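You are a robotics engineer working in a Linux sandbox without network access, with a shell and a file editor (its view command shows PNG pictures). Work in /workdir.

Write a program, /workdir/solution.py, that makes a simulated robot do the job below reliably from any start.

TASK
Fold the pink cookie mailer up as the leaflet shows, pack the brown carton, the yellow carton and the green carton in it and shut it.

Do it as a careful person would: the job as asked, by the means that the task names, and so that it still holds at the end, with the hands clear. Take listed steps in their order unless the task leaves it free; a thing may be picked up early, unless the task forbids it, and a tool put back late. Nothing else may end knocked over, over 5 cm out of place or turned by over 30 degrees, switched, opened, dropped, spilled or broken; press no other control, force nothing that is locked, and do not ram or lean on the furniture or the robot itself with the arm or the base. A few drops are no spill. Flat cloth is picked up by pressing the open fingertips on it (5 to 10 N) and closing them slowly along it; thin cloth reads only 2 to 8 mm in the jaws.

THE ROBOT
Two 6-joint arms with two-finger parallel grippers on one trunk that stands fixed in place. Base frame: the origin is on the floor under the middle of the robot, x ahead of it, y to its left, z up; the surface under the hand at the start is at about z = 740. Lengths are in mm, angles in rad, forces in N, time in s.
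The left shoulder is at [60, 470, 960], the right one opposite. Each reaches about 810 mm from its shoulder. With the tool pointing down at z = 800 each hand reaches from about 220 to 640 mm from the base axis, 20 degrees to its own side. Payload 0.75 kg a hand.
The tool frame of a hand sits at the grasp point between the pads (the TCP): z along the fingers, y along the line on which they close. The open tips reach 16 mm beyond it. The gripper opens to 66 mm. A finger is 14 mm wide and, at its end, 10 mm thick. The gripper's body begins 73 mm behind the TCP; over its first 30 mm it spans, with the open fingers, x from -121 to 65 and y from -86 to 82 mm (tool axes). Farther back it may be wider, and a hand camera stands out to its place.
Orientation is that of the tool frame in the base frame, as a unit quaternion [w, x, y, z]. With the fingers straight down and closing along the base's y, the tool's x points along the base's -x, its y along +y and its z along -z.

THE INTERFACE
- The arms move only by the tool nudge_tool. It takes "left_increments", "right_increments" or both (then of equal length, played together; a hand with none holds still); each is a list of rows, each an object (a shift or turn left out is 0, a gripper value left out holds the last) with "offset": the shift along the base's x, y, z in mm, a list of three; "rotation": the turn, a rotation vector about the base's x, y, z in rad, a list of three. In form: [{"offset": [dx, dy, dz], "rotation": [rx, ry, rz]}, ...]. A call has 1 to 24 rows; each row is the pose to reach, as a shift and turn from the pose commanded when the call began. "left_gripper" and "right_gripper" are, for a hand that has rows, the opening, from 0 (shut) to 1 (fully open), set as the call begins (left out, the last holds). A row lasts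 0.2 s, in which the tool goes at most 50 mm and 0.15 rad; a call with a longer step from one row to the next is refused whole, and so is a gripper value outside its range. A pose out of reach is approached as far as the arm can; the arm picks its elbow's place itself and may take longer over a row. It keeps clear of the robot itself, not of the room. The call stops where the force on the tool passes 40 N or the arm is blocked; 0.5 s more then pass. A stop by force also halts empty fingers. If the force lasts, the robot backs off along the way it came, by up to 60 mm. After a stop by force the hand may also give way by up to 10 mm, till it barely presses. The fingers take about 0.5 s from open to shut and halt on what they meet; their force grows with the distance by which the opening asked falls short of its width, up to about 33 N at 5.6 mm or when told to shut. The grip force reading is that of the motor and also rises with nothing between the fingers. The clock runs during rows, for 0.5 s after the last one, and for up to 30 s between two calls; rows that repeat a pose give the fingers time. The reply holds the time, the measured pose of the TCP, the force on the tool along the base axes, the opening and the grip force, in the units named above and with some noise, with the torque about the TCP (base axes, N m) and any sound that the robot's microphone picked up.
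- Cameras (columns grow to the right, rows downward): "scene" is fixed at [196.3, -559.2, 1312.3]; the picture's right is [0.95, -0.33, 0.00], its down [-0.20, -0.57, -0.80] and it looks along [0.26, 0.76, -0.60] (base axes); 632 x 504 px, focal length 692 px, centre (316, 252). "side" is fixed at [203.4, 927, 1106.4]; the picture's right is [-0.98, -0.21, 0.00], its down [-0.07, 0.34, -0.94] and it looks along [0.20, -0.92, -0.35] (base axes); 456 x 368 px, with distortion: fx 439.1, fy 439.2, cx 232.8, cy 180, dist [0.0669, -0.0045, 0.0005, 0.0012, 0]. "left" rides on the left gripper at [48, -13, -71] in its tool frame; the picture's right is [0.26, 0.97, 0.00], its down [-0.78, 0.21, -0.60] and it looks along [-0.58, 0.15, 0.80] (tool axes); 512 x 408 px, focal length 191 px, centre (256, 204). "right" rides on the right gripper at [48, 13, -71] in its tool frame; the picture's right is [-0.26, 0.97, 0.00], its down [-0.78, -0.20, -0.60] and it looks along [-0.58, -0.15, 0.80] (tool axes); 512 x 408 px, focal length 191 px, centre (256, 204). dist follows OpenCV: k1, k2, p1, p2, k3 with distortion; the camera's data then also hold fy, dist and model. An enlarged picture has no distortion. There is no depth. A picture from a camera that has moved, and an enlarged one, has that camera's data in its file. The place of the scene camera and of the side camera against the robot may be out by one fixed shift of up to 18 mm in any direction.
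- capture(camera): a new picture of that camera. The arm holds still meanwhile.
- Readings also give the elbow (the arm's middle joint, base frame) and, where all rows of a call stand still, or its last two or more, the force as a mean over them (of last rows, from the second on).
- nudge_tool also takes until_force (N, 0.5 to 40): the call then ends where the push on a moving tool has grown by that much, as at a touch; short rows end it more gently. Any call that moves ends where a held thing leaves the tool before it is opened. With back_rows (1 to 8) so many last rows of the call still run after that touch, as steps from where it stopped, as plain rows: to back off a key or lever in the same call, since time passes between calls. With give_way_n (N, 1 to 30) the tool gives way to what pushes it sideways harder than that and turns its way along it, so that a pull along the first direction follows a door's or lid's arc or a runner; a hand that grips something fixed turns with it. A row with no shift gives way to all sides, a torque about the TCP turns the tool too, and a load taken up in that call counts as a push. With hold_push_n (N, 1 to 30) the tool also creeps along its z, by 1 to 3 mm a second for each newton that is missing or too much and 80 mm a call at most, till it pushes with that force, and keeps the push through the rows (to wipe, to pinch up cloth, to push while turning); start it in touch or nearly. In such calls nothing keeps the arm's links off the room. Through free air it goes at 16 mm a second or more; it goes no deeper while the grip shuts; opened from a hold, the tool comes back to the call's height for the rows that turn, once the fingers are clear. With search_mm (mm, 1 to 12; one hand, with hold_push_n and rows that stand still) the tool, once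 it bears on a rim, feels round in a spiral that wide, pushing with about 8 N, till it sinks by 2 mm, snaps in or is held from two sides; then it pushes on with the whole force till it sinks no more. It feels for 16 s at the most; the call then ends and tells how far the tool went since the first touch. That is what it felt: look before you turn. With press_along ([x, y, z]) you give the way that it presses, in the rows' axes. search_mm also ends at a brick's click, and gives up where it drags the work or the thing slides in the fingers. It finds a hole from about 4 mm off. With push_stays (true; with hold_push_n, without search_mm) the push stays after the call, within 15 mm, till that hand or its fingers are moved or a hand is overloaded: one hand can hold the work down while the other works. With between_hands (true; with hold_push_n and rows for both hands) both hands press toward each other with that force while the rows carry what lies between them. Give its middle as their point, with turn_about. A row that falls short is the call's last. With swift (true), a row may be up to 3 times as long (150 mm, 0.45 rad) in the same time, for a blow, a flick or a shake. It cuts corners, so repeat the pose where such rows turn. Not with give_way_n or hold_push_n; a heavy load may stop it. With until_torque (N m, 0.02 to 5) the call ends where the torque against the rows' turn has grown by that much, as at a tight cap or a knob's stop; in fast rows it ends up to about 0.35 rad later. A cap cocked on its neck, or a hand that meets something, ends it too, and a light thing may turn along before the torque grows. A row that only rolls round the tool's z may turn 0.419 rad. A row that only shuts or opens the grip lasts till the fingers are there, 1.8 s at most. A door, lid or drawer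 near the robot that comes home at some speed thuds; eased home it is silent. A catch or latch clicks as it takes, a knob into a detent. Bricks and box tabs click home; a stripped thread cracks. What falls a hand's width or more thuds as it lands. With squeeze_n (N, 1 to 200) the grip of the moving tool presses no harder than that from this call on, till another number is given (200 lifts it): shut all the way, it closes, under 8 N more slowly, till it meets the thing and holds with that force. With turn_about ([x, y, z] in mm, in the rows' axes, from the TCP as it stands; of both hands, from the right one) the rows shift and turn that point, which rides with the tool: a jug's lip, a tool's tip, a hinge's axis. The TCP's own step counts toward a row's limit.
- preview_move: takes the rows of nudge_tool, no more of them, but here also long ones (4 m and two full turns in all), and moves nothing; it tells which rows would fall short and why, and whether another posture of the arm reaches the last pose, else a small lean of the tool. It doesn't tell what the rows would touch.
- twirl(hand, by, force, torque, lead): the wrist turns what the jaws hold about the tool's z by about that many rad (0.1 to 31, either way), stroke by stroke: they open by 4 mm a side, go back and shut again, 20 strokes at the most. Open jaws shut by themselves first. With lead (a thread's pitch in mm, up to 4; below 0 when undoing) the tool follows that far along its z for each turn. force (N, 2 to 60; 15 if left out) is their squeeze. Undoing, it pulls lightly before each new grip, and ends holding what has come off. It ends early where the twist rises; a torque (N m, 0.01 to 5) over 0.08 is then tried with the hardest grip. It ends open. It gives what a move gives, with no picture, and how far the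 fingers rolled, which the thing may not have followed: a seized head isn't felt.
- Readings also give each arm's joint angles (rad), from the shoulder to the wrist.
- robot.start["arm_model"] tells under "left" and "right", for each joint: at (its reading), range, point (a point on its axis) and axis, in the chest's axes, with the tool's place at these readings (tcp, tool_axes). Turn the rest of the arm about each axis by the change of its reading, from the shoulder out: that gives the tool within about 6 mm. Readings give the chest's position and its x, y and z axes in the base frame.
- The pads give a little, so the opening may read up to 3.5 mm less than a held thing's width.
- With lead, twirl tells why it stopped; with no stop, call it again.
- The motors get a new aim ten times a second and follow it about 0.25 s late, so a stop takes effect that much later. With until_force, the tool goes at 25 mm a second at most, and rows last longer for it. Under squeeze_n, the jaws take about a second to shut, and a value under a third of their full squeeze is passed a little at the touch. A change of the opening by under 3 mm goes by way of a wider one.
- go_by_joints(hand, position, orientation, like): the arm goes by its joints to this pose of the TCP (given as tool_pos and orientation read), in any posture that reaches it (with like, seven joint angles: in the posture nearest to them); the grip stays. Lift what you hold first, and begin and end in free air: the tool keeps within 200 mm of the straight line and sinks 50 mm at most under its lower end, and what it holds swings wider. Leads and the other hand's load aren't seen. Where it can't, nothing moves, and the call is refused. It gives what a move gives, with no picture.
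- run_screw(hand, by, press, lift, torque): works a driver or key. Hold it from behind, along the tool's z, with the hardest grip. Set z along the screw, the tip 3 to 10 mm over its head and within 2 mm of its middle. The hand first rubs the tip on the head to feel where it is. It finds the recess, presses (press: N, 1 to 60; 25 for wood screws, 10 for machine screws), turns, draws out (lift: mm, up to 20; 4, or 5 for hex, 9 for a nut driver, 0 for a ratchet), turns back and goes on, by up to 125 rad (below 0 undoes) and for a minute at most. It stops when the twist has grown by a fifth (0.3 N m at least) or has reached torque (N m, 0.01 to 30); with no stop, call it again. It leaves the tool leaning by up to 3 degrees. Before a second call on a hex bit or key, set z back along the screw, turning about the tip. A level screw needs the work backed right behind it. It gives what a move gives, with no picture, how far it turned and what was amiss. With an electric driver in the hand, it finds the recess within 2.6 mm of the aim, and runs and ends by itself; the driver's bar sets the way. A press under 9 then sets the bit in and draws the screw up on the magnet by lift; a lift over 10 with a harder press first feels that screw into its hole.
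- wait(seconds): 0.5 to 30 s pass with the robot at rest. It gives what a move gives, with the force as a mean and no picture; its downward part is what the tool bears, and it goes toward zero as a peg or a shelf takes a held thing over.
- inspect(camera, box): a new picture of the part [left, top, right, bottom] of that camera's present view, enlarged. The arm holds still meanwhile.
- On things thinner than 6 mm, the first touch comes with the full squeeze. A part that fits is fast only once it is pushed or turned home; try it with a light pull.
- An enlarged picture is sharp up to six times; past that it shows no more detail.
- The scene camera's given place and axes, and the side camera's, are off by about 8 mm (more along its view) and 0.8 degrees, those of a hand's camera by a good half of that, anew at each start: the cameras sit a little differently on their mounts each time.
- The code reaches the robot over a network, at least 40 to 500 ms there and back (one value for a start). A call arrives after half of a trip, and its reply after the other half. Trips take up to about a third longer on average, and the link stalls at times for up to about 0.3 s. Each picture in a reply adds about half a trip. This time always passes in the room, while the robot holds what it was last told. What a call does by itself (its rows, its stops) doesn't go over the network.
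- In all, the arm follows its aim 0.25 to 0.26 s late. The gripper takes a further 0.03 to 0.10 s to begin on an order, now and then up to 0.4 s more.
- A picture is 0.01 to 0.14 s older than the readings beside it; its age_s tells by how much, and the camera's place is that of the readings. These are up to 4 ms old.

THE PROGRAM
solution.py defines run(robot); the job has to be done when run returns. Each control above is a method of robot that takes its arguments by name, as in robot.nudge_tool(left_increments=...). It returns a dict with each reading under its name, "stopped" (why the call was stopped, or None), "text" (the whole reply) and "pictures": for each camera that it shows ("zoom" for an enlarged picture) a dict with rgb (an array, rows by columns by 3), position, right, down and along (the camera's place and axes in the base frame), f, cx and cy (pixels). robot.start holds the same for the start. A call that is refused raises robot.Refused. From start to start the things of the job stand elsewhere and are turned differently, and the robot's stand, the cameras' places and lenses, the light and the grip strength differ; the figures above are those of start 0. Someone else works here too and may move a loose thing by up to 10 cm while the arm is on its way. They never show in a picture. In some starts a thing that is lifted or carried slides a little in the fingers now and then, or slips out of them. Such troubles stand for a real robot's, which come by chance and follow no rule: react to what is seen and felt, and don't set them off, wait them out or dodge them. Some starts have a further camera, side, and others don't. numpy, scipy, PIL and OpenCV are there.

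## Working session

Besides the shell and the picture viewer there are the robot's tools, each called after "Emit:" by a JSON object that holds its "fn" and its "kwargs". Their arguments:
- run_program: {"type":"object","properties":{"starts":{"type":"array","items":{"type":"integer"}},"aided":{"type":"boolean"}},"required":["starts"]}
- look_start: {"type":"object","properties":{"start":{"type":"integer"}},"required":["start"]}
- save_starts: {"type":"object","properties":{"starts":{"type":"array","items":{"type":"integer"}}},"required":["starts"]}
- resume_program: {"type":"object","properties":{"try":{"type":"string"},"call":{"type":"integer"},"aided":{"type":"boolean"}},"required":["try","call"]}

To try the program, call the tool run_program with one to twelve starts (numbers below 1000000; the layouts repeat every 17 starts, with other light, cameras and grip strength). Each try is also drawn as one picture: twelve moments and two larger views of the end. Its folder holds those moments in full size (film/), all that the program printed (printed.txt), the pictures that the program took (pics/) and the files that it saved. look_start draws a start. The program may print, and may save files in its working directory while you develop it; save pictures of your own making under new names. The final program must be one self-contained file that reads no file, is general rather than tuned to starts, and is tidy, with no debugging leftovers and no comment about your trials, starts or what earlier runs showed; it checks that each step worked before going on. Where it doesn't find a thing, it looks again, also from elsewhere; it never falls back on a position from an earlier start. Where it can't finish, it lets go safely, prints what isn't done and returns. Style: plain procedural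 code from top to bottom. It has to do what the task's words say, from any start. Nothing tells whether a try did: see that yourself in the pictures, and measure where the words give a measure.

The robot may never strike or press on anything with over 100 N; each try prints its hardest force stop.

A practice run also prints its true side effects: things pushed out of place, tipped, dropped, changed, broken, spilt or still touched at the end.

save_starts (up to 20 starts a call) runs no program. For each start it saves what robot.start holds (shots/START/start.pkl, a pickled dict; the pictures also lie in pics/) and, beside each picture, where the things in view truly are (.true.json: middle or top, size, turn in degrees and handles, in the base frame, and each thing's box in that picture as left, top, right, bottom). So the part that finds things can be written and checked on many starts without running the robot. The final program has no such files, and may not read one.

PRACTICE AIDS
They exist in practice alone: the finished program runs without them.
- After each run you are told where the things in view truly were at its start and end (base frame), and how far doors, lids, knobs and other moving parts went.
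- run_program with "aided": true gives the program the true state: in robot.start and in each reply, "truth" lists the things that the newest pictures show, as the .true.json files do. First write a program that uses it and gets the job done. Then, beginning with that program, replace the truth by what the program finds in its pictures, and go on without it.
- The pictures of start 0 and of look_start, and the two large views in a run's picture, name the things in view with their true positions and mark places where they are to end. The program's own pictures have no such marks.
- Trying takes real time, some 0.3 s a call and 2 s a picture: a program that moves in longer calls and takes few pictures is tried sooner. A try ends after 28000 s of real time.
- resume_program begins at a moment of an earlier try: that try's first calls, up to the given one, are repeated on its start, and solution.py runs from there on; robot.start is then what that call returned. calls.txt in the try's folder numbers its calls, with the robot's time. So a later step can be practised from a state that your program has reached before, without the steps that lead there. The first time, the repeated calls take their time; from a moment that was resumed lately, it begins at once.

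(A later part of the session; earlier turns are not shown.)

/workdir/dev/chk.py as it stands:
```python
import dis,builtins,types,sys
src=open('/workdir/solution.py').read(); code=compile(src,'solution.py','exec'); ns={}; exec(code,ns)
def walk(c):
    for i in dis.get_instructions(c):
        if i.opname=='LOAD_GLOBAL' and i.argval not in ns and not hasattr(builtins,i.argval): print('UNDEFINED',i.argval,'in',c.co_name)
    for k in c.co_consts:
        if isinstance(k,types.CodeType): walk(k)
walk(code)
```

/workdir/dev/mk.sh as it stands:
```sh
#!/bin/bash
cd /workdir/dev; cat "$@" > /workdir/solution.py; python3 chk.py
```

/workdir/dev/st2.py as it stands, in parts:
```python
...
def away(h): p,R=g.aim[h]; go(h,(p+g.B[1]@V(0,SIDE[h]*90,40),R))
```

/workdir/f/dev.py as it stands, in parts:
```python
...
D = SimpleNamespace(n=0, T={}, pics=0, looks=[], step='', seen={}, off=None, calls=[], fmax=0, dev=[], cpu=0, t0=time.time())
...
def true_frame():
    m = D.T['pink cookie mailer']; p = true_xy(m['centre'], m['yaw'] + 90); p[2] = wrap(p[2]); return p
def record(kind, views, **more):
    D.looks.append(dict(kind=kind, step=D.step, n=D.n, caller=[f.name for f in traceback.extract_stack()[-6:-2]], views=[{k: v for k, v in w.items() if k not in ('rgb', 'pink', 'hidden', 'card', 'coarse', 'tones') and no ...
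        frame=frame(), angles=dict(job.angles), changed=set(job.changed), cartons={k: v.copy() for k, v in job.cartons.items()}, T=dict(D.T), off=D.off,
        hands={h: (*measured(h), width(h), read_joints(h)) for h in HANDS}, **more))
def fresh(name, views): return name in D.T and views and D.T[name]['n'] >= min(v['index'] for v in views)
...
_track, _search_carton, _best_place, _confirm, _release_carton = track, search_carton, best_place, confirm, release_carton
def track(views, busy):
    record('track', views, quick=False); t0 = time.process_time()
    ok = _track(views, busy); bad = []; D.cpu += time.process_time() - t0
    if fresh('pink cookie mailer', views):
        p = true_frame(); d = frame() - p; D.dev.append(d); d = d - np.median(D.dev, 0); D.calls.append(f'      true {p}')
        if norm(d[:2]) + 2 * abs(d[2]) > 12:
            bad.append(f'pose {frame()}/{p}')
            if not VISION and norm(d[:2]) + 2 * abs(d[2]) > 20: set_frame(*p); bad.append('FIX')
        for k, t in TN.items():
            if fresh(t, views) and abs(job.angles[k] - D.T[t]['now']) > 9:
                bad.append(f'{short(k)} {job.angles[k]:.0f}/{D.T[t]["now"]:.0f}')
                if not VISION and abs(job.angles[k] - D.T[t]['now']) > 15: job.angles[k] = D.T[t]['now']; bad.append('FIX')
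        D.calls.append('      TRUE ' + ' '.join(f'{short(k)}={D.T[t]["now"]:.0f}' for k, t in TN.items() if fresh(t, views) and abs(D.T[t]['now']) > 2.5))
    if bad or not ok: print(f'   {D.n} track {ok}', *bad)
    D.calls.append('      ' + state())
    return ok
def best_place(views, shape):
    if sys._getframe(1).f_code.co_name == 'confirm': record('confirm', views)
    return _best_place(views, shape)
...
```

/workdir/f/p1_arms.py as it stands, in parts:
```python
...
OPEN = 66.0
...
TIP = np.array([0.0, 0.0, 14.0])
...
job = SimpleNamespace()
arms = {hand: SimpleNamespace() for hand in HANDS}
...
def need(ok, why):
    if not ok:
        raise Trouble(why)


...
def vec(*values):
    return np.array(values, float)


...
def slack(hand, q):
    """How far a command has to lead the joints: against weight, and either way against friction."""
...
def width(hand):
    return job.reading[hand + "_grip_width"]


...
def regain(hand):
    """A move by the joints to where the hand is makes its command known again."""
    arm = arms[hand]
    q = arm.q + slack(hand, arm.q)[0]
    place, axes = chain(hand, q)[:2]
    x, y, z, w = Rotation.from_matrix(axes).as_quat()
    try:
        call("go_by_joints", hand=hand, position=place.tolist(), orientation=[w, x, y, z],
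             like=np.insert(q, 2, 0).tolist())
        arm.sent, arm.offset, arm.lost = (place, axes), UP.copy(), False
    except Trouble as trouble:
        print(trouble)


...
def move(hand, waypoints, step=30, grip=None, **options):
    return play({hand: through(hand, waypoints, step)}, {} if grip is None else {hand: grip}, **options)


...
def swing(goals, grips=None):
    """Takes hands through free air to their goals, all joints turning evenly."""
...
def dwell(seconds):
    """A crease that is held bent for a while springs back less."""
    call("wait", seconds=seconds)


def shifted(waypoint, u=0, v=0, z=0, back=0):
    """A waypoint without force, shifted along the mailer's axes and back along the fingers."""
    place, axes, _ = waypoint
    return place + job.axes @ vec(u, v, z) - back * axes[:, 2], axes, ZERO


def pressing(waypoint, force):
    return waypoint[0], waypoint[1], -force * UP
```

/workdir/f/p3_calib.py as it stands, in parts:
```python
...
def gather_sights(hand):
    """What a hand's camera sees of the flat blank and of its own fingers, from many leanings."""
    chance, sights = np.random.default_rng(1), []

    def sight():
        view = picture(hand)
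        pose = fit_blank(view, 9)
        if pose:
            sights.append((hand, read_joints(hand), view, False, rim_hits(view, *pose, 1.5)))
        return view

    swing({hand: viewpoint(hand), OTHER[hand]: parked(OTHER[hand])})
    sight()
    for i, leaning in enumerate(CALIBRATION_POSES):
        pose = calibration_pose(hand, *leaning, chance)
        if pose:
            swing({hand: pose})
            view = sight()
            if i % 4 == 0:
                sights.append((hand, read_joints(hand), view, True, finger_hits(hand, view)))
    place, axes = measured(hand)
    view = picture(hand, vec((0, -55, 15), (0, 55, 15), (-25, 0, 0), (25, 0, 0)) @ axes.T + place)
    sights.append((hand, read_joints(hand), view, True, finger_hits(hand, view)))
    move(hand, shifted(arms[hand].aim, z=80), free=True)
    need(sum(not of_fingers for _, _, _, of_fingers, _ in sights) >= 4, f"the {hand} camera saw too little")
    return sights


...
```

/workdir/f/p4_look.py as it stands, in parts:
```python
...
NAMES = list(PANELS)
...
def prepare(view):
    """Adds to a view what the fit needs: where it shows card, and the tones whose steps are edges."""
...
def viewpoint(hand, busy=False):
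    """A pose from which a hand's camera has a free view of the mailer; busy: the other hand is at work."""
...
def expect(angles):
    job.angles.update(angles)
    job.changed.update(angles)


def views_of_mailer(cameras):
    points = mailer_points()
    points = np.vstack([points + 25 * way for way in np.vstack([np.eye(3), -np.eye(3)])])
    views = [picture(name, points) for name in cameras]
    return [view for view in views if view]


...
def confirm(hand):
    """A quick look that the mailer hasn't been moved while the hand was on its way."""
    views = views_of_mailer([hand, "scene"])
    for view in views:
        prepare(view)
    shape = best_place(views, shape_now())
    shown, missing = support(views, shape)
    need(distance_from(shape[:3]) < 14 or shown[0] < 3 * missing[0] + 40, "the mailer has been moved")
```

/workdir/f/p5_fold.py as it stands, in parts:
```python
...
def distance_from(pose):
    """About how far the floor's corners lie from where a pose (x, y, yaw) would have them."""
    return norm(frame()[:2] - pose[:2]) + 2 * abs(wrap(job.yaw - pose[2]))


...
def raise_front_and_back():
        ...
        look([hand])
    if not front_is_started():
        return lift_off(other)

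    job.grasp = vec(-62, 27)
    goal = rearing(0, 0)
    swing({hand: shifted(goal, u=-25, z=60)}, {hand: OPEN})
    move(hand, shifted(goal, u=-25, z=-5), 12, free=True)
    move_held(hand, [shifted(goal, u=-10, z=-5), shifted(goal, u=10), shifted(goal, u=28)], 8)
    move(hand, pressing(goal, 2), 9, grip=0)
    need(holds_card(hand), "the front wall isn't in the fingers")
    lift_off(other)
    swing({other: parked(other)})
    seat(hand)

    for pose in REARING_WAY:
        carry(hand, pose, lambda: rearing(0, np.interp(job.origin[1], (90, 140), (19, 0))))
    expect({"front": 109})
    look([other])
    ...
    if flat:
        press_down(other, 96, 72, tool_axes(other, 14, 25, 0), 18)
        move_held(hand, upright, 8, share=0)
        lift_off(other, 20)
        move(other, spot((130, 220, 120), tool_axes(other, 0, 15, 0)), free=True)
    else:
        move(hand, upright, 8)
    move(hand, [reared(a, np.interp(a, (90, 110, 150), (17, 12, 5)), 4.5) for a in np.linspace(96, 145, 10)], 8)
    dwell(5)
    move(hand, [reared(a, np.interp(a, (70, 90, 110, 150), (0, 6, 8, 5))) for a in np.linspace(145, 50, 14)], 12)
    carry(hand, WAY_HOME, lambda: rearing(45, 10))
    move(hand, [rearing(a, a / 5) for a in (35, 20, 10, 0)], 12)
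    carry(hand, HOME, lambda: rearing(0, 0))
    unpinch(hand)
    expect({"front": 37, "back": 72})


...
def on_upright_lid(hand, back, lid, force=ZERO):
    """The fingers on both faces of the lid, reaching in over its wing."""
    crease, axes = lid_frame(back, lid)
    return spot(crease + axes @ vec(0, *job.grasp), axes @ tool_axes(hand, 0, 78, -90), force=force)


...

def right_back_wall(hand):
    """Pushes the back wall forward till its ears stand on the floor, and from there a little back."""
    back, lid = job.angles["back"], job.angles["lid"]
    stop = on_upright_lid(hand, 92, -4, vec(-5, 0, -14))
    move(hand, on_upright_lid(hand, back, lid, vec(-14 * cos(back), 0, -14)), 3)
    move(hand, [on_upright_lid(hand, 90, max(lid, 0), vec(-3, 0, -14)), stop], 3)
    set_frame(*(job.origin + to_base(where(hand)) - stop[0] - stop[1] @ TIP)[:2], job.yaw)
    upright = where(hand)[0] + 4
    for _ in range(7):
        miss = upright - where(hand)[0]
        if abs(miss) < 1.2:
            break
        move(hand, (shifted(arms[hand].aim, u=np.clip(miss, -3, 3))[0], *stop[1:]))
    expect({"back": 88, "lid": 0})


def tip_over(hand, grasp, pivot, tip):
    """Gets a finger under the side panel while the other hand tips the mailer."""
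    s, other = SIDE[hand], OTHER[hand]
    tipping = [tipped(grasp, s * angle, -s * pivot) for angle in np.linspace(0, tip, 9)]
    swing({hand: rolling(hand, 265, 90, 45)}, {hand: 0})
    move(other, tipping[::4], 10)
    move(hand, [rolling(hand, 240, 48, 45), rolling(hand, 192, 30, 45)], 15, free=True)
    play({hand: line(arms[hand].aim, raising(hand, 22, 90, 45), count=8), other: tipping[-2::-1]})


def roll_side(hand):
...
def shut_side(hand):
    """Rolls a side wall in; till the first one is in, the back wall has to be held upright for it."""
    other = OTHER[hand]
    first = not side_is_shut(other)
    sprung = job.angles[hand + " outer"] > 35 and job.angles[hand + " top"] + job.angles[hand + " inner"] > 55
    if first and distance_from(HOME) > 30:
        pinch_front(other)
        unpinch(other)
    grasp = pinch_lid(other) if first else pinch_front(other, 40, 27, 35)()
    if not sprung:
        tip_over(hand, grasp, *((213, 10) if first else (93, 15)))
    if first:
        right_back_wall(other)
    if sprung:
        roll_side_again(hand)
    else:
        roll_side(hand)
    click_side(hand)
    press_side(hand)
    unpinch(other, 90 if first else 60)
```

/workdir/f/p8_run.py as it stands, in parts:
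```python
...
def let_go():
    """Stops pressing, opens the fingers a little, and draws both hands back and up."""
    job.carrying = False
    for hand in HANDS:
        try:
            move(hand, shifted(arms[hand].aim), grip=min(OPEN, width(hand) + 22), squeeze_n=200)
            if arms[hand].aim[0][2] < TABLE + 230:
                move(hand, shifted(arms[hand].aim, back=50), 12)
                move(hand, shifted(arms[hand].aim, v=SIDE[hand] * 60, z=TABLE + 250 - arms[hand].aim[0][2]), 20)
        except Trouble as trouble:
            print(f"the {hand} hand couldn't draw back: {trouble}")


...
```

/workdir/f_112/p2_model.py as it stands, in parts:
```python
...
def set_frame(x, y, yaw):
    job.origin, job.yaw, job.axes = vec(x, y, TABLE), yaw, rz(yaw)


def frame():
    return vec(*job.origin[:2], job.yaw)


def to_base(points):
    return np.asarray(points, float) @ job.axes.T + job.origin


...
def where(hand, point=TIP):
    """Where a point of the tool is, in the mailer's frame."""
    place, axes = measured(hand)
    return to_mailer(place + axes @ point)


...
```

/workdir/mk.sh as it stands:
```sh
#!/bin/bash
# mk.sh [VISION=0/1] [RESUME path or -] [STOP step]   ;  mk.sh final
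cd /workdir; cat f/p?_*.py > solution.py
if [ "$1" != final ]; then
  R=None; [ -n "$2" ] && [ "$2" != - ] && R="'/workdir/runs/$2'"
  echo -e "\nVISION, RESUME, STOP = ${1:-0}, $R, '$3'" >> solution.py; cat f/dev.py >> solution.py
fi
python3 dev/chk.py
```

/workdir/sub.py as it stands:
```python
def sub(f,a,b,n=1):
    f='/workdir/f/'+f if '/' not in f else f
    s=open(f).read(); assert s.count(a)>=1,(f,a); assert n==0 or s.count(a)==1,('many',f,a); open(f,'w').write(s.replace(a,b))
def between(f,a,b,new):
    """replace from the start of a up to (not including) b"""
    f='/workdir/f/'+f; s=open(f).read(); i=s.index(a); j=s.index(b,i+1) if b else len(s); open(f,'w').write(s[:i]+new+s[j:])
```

```bash
cd /workdir; cp -r f f_114; python3 - <<'E'
from sub import *
between('p5_fold.py','def right_back_wall(hand):','def tip_over(','''def right_back_wall(hand, bend):
    """Pushes the back wall forward till its ears stand on the floor, and from there a little back.

    At first the lid is bent forward, so that its crease lifts the wall; else the floor would slide away.
    """
    stop = on_upright_lid(hand, 92, -4, vec(-6.5, 0, -20))
    move(hand, [on_upright_lid(hand, 86, bend, vec(0, 0, -3)), on_upright_lid(hand, 87, bend, vec(-3, 0, -20)),
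                on_upright_lid(hand, 92, bend - 5, vec(-6.5, 0, -20)), stop], 3)
    set_frame(*(job.origin + to_base(where(hand)) - stop[0] - stop[1] @ TIP)[:2], job.yaw)
    upright = where(hand)[0] + 3.5
    for _ in range(7):
        miss = upright - where(hand)[0]
        if abs(miss) < 1.2:
            break
        move(hand, (shifted(arms[hand].aim, u=np.clip(miss, -3, 3))[0], *stop[1:]))
    expect({"back": 88, "lid": 0})


def hold_back_wall(hand):
    """Rights the back wall till the pictures show it upright."""
    for bend in (13, 18, 23):
        right_back_wall(hand, bend)
        shape = fit_mailer(prepared(views_of_mailer([name for name in job.trusted if name != hand])), True)
        if shape[NAMES.index("back") + 2] > 83.5 or distance_from(shape[:3]) > 25:
            return
        set_frame(*shape[:3])


''')
sub('p5_fold.py','''other: tipping[-2::-1]})
''','''other: tipping[-2::-1]})
    expect({hand + " outer": 20})
''')
sub('p5_fold.py','''    if first:
        right_back_wall(other)''','''    if first:
        hold_back_wall(other)''')
sub('p5_fold.py','''shifted(goal, u=10), shifted(goal, u=28)], 8)
    move(hand, pressing(goal, 2), 9, grip=0)''','''shifted(goal, u=10), shifted(goal, u=28)], 8)
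    move(hand, shifted(goal, u=3), 9)
    move(hand, pressing(goal, 2), 9, grip=0)''')
sub('p5_fold.py','''    dwell(5)
    move(hand, [reared''','''    dwell(12)
    move(hand, [reared''')
sub('p4_look.py','''def track(views, busy):
    """Takes the mailer's shape from the pictures; tells whether they show it well, and about where expected."""
    for view in views:
        prepare(view)
    shape = fit_mailer(views, busy)''','''def prepared(views):
    for view in views:
        prepare(view)
    return views


def track(views, busy):
    """Takes the mailer's shape from the pictures; tells whether they show it well, and about where expected."""
    shape = fit_mailer(prepared(views), busy)''')
sub('p4_look.py','''    views = views_of_mailer([hand, "scene"])
    for view in views:
        prepare(view)
''','''    views = prepared(views_of_mailer([hand, "scene"]))
''')
sub('p3_calib.py','''    move(hand, shifted(arms[hand].aim, z=80), free=True)
    need(sum''','''    swing({hand: viewpoint(hand)})
    need(sum''')
sub('p1_arms.py','''    q = arm.q + slack(hand, arm.q)[0]
    place, axes = chain''','''    arm.q = np.clip(arm.q, *(arm.limits + (0.06, -0.06)).T)
    q = arm.q + slack(hand, arm.q)[0]
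    place, axes = chain''')
sub('p8_run.py','''    """Stops pressing, opens the fingers a little, and draws both hands back and up."""''','''    """Stops pressing, opens fingers that hold something, and draws both hands back and up."""''')
sub('p8_run.py','''            move(hand, shifted(arms[hand].aim), grip=min(OPEN, width(hand) + 22), squeeze_n=200)''','''            opening = min(OPEN, width(hand) + 22) if width(hand) > 1 else 0
            move(hand, shifted(arms[hand].aim), grip=opening, squeeze_n=200)''')
sub('dev.py','''def best_place(views, shape):''','''_fit_mailer = fit_mailer
def fit_mailer(views, busy):
    if sys._getframe(1).f_code.co_name != 'hold_back_wall': return _fit_mailer(views, busy)
    record('back', views); s = _fit_mailer(views, busy); g = lambda k: f'{D.T[k]["now"]:.0f}' if fresh(k, views) else '?'
    d = true_frame() + np.median(D.dev, 0) if D.dev else frame()
    print(f'   {D.n} righted seen b{s[NAMES.index("back") + 2]:.0f} l{s[NAMES.index("lid") + 2]:.0f} true b{g("back wall")} l{g("lid")} felt-true {frame() - d} seen-true {s[:3] - d}')
    return s
def best_place(views, shape):''')
E
grep -n "prepare(" f/p*.py; cat f/p4_mcartons.py f/p6_pack.py
```

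```text
f/p4_look.py:50:def prepare(view):
f/p4_look.py:269:        prepare(view)


# ---------------------------------------------------------------- looking at the cartons

CARTON_TINTS = {    # brightness against the table's, and at that brightness: hue, its leeway, saturation
    "brown": ((0.55, 14, 8, 0.27), (1.0, 14, 8, 0.12)),
    "yellow": ((1.05, 40, 6, 0.6), (1.25, 46, 11, 0.33)),
    "green": ((0.9, 113, 28, 0.36), (1.25, 108, 28, 0.22))}
CARTON_VIEWPOINTS = (("right", -330), ("right", -205), ("right", -80))
SPARE_VIEWPOINTS = (("right", -430), ("right", 20), ("left", 130), ("left", 260), ("left", 390))


def carton_maps(view, colour):
    """How much each pixel looks like a carton's colour, like its label, like the robot, and like the carton."""
    rgb = cv2.GaussianBlur(view["rgb"].astype(np.float32), (0, 0), 0.6)
    brightest = rgb.max(2)
    grey = (brightest > 70) & (rgb.min(2) > 0.72 * brightest) & (pinkness(rgb) < 0.02)
    rgb /= np.median(rgb[grey], 0) if grey.any() else 130
    hue, saturation, value = cv2.split(cv2.cvtColor(rgb, cv2.COLOR_RGB2HSV))
    levels, *ends = np.transpose(CARTON_TINTS[colour])
    tint, leeway, depth = (np.interp(value, levels, end) for end in ends)
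    own = np.clip(2.5 - 1.5 * np.abs(wrap(hue - tint)) / leeway, 0, 1) * np.clip(1.5 * saturation / depth - 0.5, 0, 1)
    own *= (value * saturation > 0.055) & ((value * saturation < 0.27) | (value < 0.85) | (colour != "brown"))
    label = np.clip(8 * (value - 1.16), 0, 1) * (saturation < 0.3) * (pinkness(rgb * 130) < 0.03)
    kernel = cv2.getStructuringElement(cv2.MORPH_ELLIPSE, (round(view["f"] / 80) * 2 + 1,) * 2)
    solid = cv2.morphologyEx(np.maximum(own, label).astype(np.float32), cv2.MORPH_CLOSE, kernel)
    robot = ((value < 0.42) & (value * saturation < 0.055)).astype(np.uint8)
    robot = cv2.morphologyEx(robot, cv2.MORPH_OPEN, np.ones((7, 7)))
    return np.dstack([own, label, robot, solid]).astype(np.float32)


def cuboid_edges(size):
    """Points along a cuboid's edges, and the normals of the two faces that meet at each."""
    found = []
    for along, (a, b) in enumerate(((1, 2), (0, 2), (0, 1))):
        for first, second in itertools.product(np.outer((1, -1), np.eye(3)[a]), np.outer((1, -1), np.eye(3)[b])):
            count = round(size[along] / 11)
            for k in (np.arange(count) + 0.5) / count * 2 - 1:
                found.append(((first + second + k * np.eye(3)[along]) * size / 2, first, second))
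    return map(np.array, zip(*found))


def outline_match(view, maps, size, poses, margin):
    """For each pose (x, y, yaw), the share of a carton's outline that shows in a picture."""
    points, first, second = cuboid_edges(size)
    turns = Rotation.from_euler("z", poses[:, 2:], degrees=True).as_matrix()
    middles = np.c_[poses[:, :2], np.full(len(poses), TABLE + size[2] / 2)]
    rays = (view["position"] - middles)[:, None] @ turns - points
    outline = ((rays * first).sum(2) > 0) != ((rays * second).sum(2) > 0)
    inside, outside = (project(view, (points + step * (first + second)) @ turns.swapaxes(1, 2) + middles[:, None])
                       for step in (-margin, margin))
    inner, outer = sample(maps, inside), sample(maps, outside)
    contrast = inner[..., 3] - outer[..., 0] - 0.5 * outer[..., 1]
    seen = outline & in_view(view, outside)
    tinted = np.minimum(1, 3 * (inner[..., 0] * seen).sum(1) / outline.sum(1))
    return tinted * (contrast * seen * (1 - 0.7 * outer[..., 2])).sum(1) / outline.sum(1)


def fit_carton(views, maps, size, place):
    """The pose near a place at which a carton suits the pictures best, and how well the best picture shows it."""
    pose = vec(*place, 0)
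    for margin, step, count, turn, turns in ((4, 6, 5, 15, 6), (2.5, 2, 3, 4, 3), (1.3, 0.7, 3, 1, 3)):
        shifts, yaws = step * np.arange(-count, count + 1), turn * np.arange(-turns, turns + 1)
        poses = pose + np.array(list(itertools.product(shifts, shifts, yaws)))
        pose = poses[sum(outline_match(v, m, size, poses, margin) for v, m in zip(views, maps)).argmax()]
    top = np.array(list(itertools.product(np.linspace(-30, 30, 9), (-12, -6, 0, 6, 12), [size[2]])))
    top = top @ rz(pose[2]).T + vec(*pose[:2], TABLE)
    labelled = [min(1, 5 * sample(m, project(v, top))[:, 1].mean()) for v, m in zip(views, maps)]
    return max(outline_match(v, m, size, pose[None], 2.5)[0] * (0.65 + 0.35 * label * (size[2] < size[1]))
               for v, m, label in zip(views, maps, labelled)), pose


def search_carton(views, colour):
    """The pose of a carton, flat or on its side, wherever it shows in the pictures; None if it doesn't."""
    maps, grid = [carton_maps(view, colour) for view in views], table_grid(5) + 24 * UP
    evidence = np.zeros(grid.shape[:2], np.float32)
    for view, found in zip(views, maps):
        pixels = project(view, grid)
        evidence = np.maximum(evidence, cv2.blur(sample(found, pixels)[..., 0] * in_view(view, pixels), (7, 7)))
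    evidence = cv2.morphologyEx(cv2.GaussianBlur(evidence, (0, 0), 2), cv2.MORPH_TOPHAT, np.ones((15, 15)))
    evidence *= (np.abs(grid[..., 0] - 440) < 260) & (np.abs(grid[..., 1]) < 470)
    best = (0.36, None)
    for _ in range(10):
        _, peak, _, (column, row) = cv2.minMaxLoc(evidence)
        if peak < 0.06 or best[0] > 0.72:
            break
        cv2.circle(evidence, (column, row), 9, 0, -1)
        for size in (CARTON, CARTON[[0, 2, 1]]):
            best = max(best, fit_carton(views, maps, size, grid[row, column, :2]), key=lambda found: found[0])
    return best[1]


def view_from_above(hand, y):
    axes = tool_axes(hand, 0, 0, -90)
    swing({hand: (vec(400, y, TABLE + 260), axes, ZERO), OTHER[hand]: parked(OTHER[hand])}, {hand: OPEN})
    return picture(hand)


def place_in_box(views, colour):
    """The v at which a carton lies in the box, or None; the side that shows makes it look nearer the middle."""
    across = np.arange(-80, 81, 4)
    top = to_base([(u, v, 31) for v in across for u in np.linspace(-26, 34, 16)])
    tinted = np.mean([sample(carton_maps(view, colour), project(view, top))[:, 0] for view in views], 0)
    tinted = np.clip(tinted.reshape(len(across), -1).mean(1) - 0.1, 0, None)
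    return 1.2 * across @ tinted / tinted.sum() if tinted.sum() > 1.5 else None


def find_packed():
    """Notes which cartons the hands see in the box, and where."""
    views = views_of_mailer(HANDS)
    places = {colour: place_in_box(views, colour) for colour in COLOURS}
    job.packed = {colour: v for colour, v in places.items() if v is not None}
    job.cartons.update({colour: vec(*to_base((4, v, 0))[:2], job.yaw) for colour, v in job.packed.items()})


def find_cartons():
    """Finds the cartons that aren't packed yet."""
    unseen = [colour for colour in COLOURS if colour not in job.packed]
    for viewpoints in [CARTON_VIEWPOINTS] + [[viewpoint] for viewpoint in SPARE_VIEWPOINTS]:
        if unseen:
            views = [view_from_above(*viewpoint) for viewpoint in viewpoints]
            views += [picture(name) for name in job.trusted if name not in HANDS and len(viewpoints) == 1]
            poses = {colour: search_carton(views, colour) for colour in unseen}
            job.cartons.update({colour: pose for colour, pose in poses.items() if pose is not None})
            unseen = [colour for colour in unseen if poses[colour] is None]
    need(not unseen, f"the {' and the '.join(unseen)} carton isn't to be seen")


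def slide_in_hand(colour):
    """How far the carton that the right hand holds level has slid along u in the fingers."""
    view, tip = picture("right"), where("right")
    view["position"] = view["position"] - (tip[2] - GRASP_HEIGHT) * UP
    score, pose = fit_carton([view], [carton_maps(view, colour)], CARTON, to_base(tip)[:2])
    return to_mailer(vec(*pose[:2], TABLE))[0] - tip[0] if score > 0.45 else 0


def look_at_carton(colour):
    """The pose of a carton as the right hand sees it from just above."""
    known = job.cartons[colour]
    view = picture("right", vec(*known[:2], TABLE + 14) + 75 * np.vstack([np.eye(3), -np.eye(3)]))
    pose = view and search_carton([view], colour)
    need(pose is not None, f"the {colour} carton isn't where it was")
    pose[2] = known[2] + wrap(pose[2] - known[2], 180)
    need(norm(pose - known) < 15, f"the {colour} carton has moved")
    return pose


# ---------------------------------------------------------------- the cartons

SLOTS = ((45, 42), (-10, 1), (-47, -41))    # v at which a carton goes in, and v at which it is let go
PACKING_PITCH = -18
GRASP_HEIGHT = 15
GRASP_OPENING = 56
ROW = (290, 380, 470, 560)
HAND_LANE = vec((345, -100), (545, -100), (545, -205), (345, -205))


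def work_area():
    """For each cell of the table's grid, its distance from where the mailer and the low hands will pass."""
    grid = table_grid(5)
    free = np.ones(grid.shape[:2], np.uint8)
    outlines = [HAND_LANE]
    stops = [frame(), SCOOPING_PLACE, *REARING_WAY, WAY_HOME, HOME]
    for leg, (start, end) in enumerate(zip(stops, stops[1:])):
        for x, y, yaw in np.linspace(start, start + np.r_[end[:2] - start[:2], wrap(end[2] - start[2])], 12):
            outlines += [np.array(panel[3]) @ rz(yaw)[:2, :2].T + (x, y) for name, panel in PANELS.items()
                         if leg < 3 or name.split()[-1] in ("floor", "outer", "top", "inner")]
    for outline in outlines:
        cv2.fillPoly(free, [np.round((outline - grid[0, 0, :2]) / 5).astype(np.int32)], 0)
    return 5 * cv2.distanceTransform(free, cv2.DIST_L2, 5)


def gap_to(area, pose):
    columns, rows = np.round((carton_points(pose)[:, :2] - table_grid(5)[0, 0, :2]) / 5).astype(int).T
    return area[rows, columns].min()


def in_the_way():
    area = work_area()
    return sorted((c for c in COLOURS if gap_to(area, job.cartons[c]) < 14), key=lambda c: job.cartons[c][1])


def obstacles_for(colour):
    return np.vstack([mailer_points()] + [carton_points(job.cartons[c]) for c in COLOURS if c != colour])


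def over_carton(pose, turn, pitch, lean=0):
    axes = rz(pose[2] + turn) @ rx(lean) @ tool_axes("right", pitch, 0, -180)
    return vec(*pose[:2], TABLE + GRASP_HEIGHT) - axes @ TIP, axes, ZERO


def best_grasp(pose, obstacles, pitches, leans=(0,)):
    """The (turn, pitch, lean) that suits best to take a carton at a pose; None if none does."""
    found = []
    for turn, pitch, lean in itertools.product((0, 180), pitches, leans):
        grasp = over_carton(pose, turn, pitch, lean)
        postures = [posture("right", *w[:2]) for w in (grasp, shifted(grasp, z=70), shifted(grasp, z=25, back=110))]
        if all(q is not None and q[1] < 1.16 and q[4] > 0.3 and abs(q[5]) < 2.9 for q in postures):
            gap = min(room("right", shifted(grasp, back=back), GRASP_OPENING, obstacles) for back in (0, 25, 110))
            strain = max(0, 0.6 - min(q[4] for q in postures)) + max(0, max(q[2] for q in postures) - 2.6)
            if gap > 3:
                found.append((abs(lean) + abs(pitch) / 4 + 40 * strain - min(gap, 20), (turn, pitch, lean)))
    return min(found)[1] if found else None


def take_carton(colour, way):
    """Picks a carton up in one of the ways that best_grasp tells."""
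    hand, grasp = "right", over_carton(job.cartons[colour], *way)
    swing({hand: shifted(grasp, z=25, back=110), "left": parked("left")}, {hand: OPEN})
    move(hand, shifted(grasp, back=110), free=True)
    grasp = over_carton(look_at_carton(colour), *way)
    move(hand, shifted(grasp, back=25), 20, grip=GRASP_OPENING, free=True)
    settle(hand)
    move(hand, grasp, 8)
    need(norm(measured(hand)[0] - grasp[0]) < 7, f"a finger has met the {colour} carton")
    set_grip(hand, 0, squeeze_n=15)
    set_grip(hand, 0)
    need(23 < width(hand) < 44, f"the {colour} carton isn't in the fingers")
    job.carrying = True
    move(hand, shifted(grasp, z=70), 20)


def release_carton(opening, waypoint):
    need(width("right") > 23, "the carton has slipped from the fingers")
    job.carrying = False
    move("right", waypoint, grip=opening, squeeze_n=200)


def free_spot(colour, pitch):
    """A pose out of the way at which a carton can be set down and later be taken for packing."""
    obstacles, now, area = obstacles_for(colour), job.cartons[colour], work_area()
    others = np.vstack([carton_points(job.cartons[c]) for c in COLOURS if c != colour])[:, :2]
    spots = [vec(x, y, 0) for x in range(290, 575, 10) for y in range(-250, -150, 10)]
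    for pose in sorted(spots, key=lambda pose: norm(pose[:2] - now[:2]) / 4 + pose[1] + 150 * (pose[0] not in ROW)):
        beside = (np.abs(others - pose[:2]) - (CARTON[:2] / 2 + (14, 34))).max(1).min()
        if beside > 0 and gap_to(area, pose) > 19 and best_grasp(pose, obstacles, [PACKING_PITCH]):
            way = best_grasp(pose, obstacles, [pitch])
            if way:
                return over_carton(pose, *way), pose
    return None


def set_aside(*colours):
    """Moves the first of these cartons for which there is a grasp and a free spot."""
    for colour in colours:
        way = best_grasp(job.cartons[colour], obstacles_for(colour), (0, -18, 18, -30, 30), (0, -8, 8, -15, 15))
        found = way and free_spot(colour, way[1])
        if found:
            break
    need(found, "there is no way to set a carton aside")
    take_carton(colour, way)
    down, job.cartons[colour] = found
    swing({"right": shifted(down, z=70)})
    move("right", shifted(down, z=12), 15, free=True)
    move("right", shifted(down, z=1), 5)
    release_carton(GRASP_OPENING, shifted(down, z=1))
    move("right", [shifted(down, back=45), shifted(down, back=45, z=90)], 25, free=True)


def over_box(u, v, z):
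    return spot((u, v, z), tool_axes("right", PACKING_PITCH, 0, -180))


def sink_into_box(u, v, depth):
    """Lowers the held carton beside the packed ones, a little aside if it lands on one."""
    for aside in (0, -5, 5, -10, 10, 0):
        move("right", [over_box(u, v + aside, 56), over_box(u, v + aside, depth)], 8)
        if where("right")[2] < max(depth + 5, 40):
            break
        move("right", over_box(u, v + aside, 56), 8)


def pack(colour):
    """Packs the cartons close together, which leaves room for the lid's wings along the side walls."""
    def clearance(slot):
        return min([abs(slot[1] - taken) for taken in job.packed.values()] + [24])

    hand, (entry, end) = "right", max(SLOTS, key=clearance)
    way = best_grasp(job.cartons[colour], obstacles_for(colour), [PACKING_PITCH])
    if not way:
        return set_aside(colour)
    q = posture(hand, *over_box(4, entry, 28)[:2])
    if q is None or q[1] > 1.18:
        hold_side("left", CLOSING_PLACE)
        return free_side("left")

    take_carton(colour, way)
    place, axes, _ = arms[hand].aim
    move(hand, (vec(place[0], min(place[1], job.origin[1] - 280), TABLE + 100), axes, ZERO), 25)
    swing({hand: over_box(4, -280, 105)})
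    move(hand, over_box(4, entry, 100), 25)
    look(["left"])
    u, depth = np.clip(1 - slide_in_hand(colour), -12, 9), 38 if job.packed else 27
    move(hand, over_box(u, entry, 84), 10, free=True)
    settle(hand)
    sink_into_box(u, entry, depth)
    move(hand, [over_box(u, end, depth), over_box(u, end, depth - 2)], 3)
    release_carton(45, arms[hand].aim)
    move(hand, over_box(u, end, 70), 10)
    move(hand, [over_box(4, end, 115), over_box(4, -200, 150)], 25, free=True)
```

```bash
cd /workdir; ./mk.sh 1; sed -n 1,60p dev/mock2.py | cut -c1-220
```

```text
"""Runs the final-style program on an ideal kinematic robot: only for vetting paths."""
import sys,pickle,glob,json,numpy as np,os,math,cv2,traceback
from scipy.spatial.transform import Rotation as Rot
src=''.join(open(f).read() for f in sorted(glob.glob('/workdir/f/p?_*.py')))
ns={}; exec(compile(src,'solution.py','exec'),ns); globals().update({k:v for k,v in ns.items() if not k.startswith('__')})
np.set_printoptions(precision=1,suppress=True,linewidth=200)
MAIN=__name__=='__main__'
start=int(sys.argv[1]) if MAIN else 12; STOP=sys.argv[2] if len(sys.argv)>2 and MAIN else ''; T={}
for f in glob.glob(f'/workdir/shots/{start}/pics/*.true.json'):
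    for t in json.load(open(f))['things']: T[t['name']]=t
def caller():
    n=[f'{f.name}:{f.lineno}' for f in traceback.extract_stack() if f.filename=='solution.py' and f.name not in ('send','play','move','move_both','set_grip','swing','move_held','attempt','run')]
    return '<'.join(n[::-1][:2])
class R:
    Refused=KeyError
    def __init__(s): s.start=pickle.load(open(f'/workdir/shots/{start}/start.pkl','rb')); s.t=0; s.n=0; s.pics=0
    def reply(s):
        r=dict(s.start); r['text']=''; r['t']=s.t; s.n+=1; r['stopped']=None
        for h in HANDS:
            q=joints_for(h,*arms[h].aim[:2],arms[h].q); p,M=chain(h,q)[:2]; x,y,z,w=Rot.from_matrix(M).as_quat()
            r[h+'_tool_pos']=p; r[h+'_orientation']=[w,x,y,z]; r[h+'_joint angles']=np.insert(q,2,0); r[h+'_grip_width']=arms[h].opening or (40 if job.carrying else 8.5)
        return r
    def nudge_tool(s,**k): s.t+=.9+.2*len(k.get('left_increments') or k['right_increments']); return s.reply()
    def inspect(s,**k): s.t+=.4; s.pics+=1; return s.reply()
    capture=go_by_joints=wait=inspect
NAMES=['tip']*2+['finger']*8+['rail','plate','cam','d405','mount','body','wrist']
_HP={}
def hp(h,w):
    k=(h,round(w))
    if k not in _HP:
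        X=[block_edges(*b) for b in hand_blocks(h,w)]; _HP[k]=(np.vstack(X),np.concatenate([[n]*len(x) for n,x in zip(NAMES,X)]))
    return _HP[k]
_PP={}
for n_,p_ in PANELS.items():
    poly_=np.array(p_[3],np.float32); lo_,hi_=poly_.min(0),poly_.max(0)
    pts_=[(u,v) for u in np.arange(lo_[0]+3,hi_[0],8) for v in np.arange(lo_[1]+3,hi_[1],8) if cv2.pointPolygonTest(poly_,(float(u),float(v)),False)>0]
    pts_+=[tuple(x) for a,b in zip(poly_,np.roll(poly_,-1,0)) for x in np.linspace(a,b,max(2,int(norm(a-b)/5)))]
    _PP[n_]=np.c_[np.array(pts_),np.full(len(pts_),1.2)]
H=np.full(table_grid(5).shape[:2],999.); G0=table_grid(5)[0,0,:2]
def clearance(pose,w,only,free):
    out={}; F=panel_frames(job.angles); W={h:hp(h,w[h])[0]@pose[h][1].T+pose[h][0] for h in pose}
    for h in only:
        X,N=hp(h,w[h]); p,A=pose[h]; B=hand_blocks(h,w[h]); o=OTHER[h]; m=N!='tip'
        if h=='right' and PH[0]:
            c=np.round((W[h][:,:2]-G0)/5).astype(int); np.minimum.at(H,(c[:,1],c[:,0]),W[h][:,2]-740)
        i=W[h][m][:,2].argmin()
        if N[m][i]!='finger' or W[h][m][i,2]<741: out[h[0]+':'+N[m][i]+'-table']=W[h][m][i,2]-742.5
        d=gap_to_blocks(W[h],STAND)[:,0]; out[h[0]+':'+N[d.argmin()]+'-stand']=d.min()
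        d=(556+(W[h][:,2]-740)*.25-W[h][:,0])+(W[h][:,1]<-10)*99; out[h[0]+':'+N[d.argmin()]+'-leaflet']=d.min()
        for a,b in ((h,o),(o,h)):
            d=gap_to_blocks((W[a]-pose[b][0])@pose[b][1],hand_blocks(b,w[b])); i,j=np.unravel_index(d.argmin(),d.shape); nm={a:hp(a,w[a])[1][i],b:NAMES[j]}
            k='l:%s-r:%s'%(nm['left'],nm['right']); out[k]=min(out.get(k,99),d.min())
        for n,X in _PP.items():
            d=gap_to_blocks((to_base(X@F[n][0].T+F[n][1])-p)@A,B).min(0)-1.2
            for j in np.where(d<12)[0]:
                if j<10 and not free: continue
                if j<10 and abs(F[n][0][2,2])>.999 and F[n][1][2]<1: continue
                k=h[0]+':'+NAMES[j]+'-'+n.replace('left ','L').replace('right ','R').replace(' ',''); out[k]=min(out.get(k,99),d[j])
        for c,cp in job.cartons.items():
            d=gap_to_blocks((carton_points(cp)-p)@A,B).min(0); j=d.argmin()
```

```bash
cd /workdir; sed -n 60,140p dev/mock2.py | cut -c1-250
```

```text
            d=gap_to_blocks((carton_points(cp)-p)@A,B).min(0); j=d.argmin()
            if not job.carrying and 'take_carton' not in caller(): out[h[0]+':'+NAMES[j]+'-'+c]=d[j]
    return out
QUIET=[bool(os.environ.get('FROM'))]; PH=[False]; _play=ns['play']
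def play(paths,grips=None,free=False,again=True,**o):
    if QUIET[0]: return _play(paths,grips,free,again,**o)
    n=max(len(v) for v in paths.values()); worst={}; w={h:(grips or {}).get(h,arms[h].opening) for h in HANDS}
    if job.carrying: w['right']=40
    if 'lead_tuck' in caller() and arms['left'].aim[0][2]<835: job.angles.update(lid=88 if arms['right'].aim[0][2]<818 and arms['right'].aim[0][2]>790 else 68,tuck=100,back=90)
    sw='swing' in [f.name for f in traceback.extract_stack()[-3:]]
    for i in sorted(set(np.linspace(0,n-1,min(n,12)).round().astype(int))):
        pose={h:(paths[h][min(i,len(paths[h])-1)][:2] if h in paths else arms[h].aim[:2]) for h in HANDS}
        for k,d in clearance(pose,w,paths,free).items():
            if d<(15 if '-r:' in k else 10 if sw or 'stand' in k or 'leaflet' in k else 6 if 'table' in k else 2) and d<worst.get(k,(99,))[0]: worst[k]=(d,i)
    if worst: print('  ','SW' if sw else 'fr' if free else '  ',caller(),' '.join('%s %.0f@%d/%d'%(k,d,i,n) for k,(d,i) in sorted(worst.items(),key=lambda x:x[1])[:4]))
    for h,v in paths.items():
        q=arms[h].q; rg=arms[h].limits
        for i,x in enumerate(v):
            q2=joints_for(h,x[0],x[1],q)
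            if norm(true_pose(h,q2)[0]-x[0])>.5 or (q2<rg[:,0]+.05).any() or (q2>rg[:,1]-.09).any() or q2[2]<.2 or np.abs(q2-q).max()>.35 or q2[4]<.3: print('   REACH',caller(),h,i,n,np.round(q2,2).tolist()); break
            q=q2
    return _play(paths,grips,free,again,**o)
ns['play']=play; ns['picture']=lambda *a:{'x':1}
def cal():
    m=T['pink cookie mailer']; set_frame(*m['centre'][:2],wrap(m['yaw']+90)); job.trusted=['left','right','scene','side']
    job.cartons={c:vec(*T[c+' carton']['centre'][:2],T[c+' carton']['yaw']+90) for c in COLOURS}
    for h in HANDS: ns['swing']({h:ns['viewpoint'](h),OTHER[h]:parked(OTHER[h])})
cal.__name__='calibrate'; ns['calibrate']=cal; ns['track']=lambda *a,**k:True; ns['confirm']=lambda h:None; ns['search_carton']=lambda v,c: job.cartons[c].copy()
ns['slide_in_hand']=lambda c:0; _pk=ns['release_carton']
def rel(o,w):
    _pk(o,w)
    if o<50: DONE.append(COLOURS[len(DONE)])
DONE=[]; ns['release_carton']=rel; ns['place_in_box']=lambda v,c: (45,-45,0)[DONE.index(c)] if c in DONE else None
_need=ns['need']; ns['need']=lambda ok,why:None if 'fingers' in why else _need(ok,why)
_attempt=ns['attempt']
def attempt(step,*b):
    print('%.0f %s %s'%(r.t,step.__name__,b),{c:p.round().tolist() for c,p in job.cartons.items()} if step.__name__ in ('slide_blank',) else '')
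    if step.__name__==os.environ.get('FROM'): QUIET[0]=False
    if STOP and step.__name__==STOP: raise SystemExit
    _attempt(step,*b)
ns['attempt']=attempt
r=R()
if MAIN:
    try: ns['run'](r)
    except SystemExit: pass
    print('mock time %.0f s, calls %d, pics %d'%(r.t,r.n,r.pics)); np.save('/tmp/H.npy',H)
```

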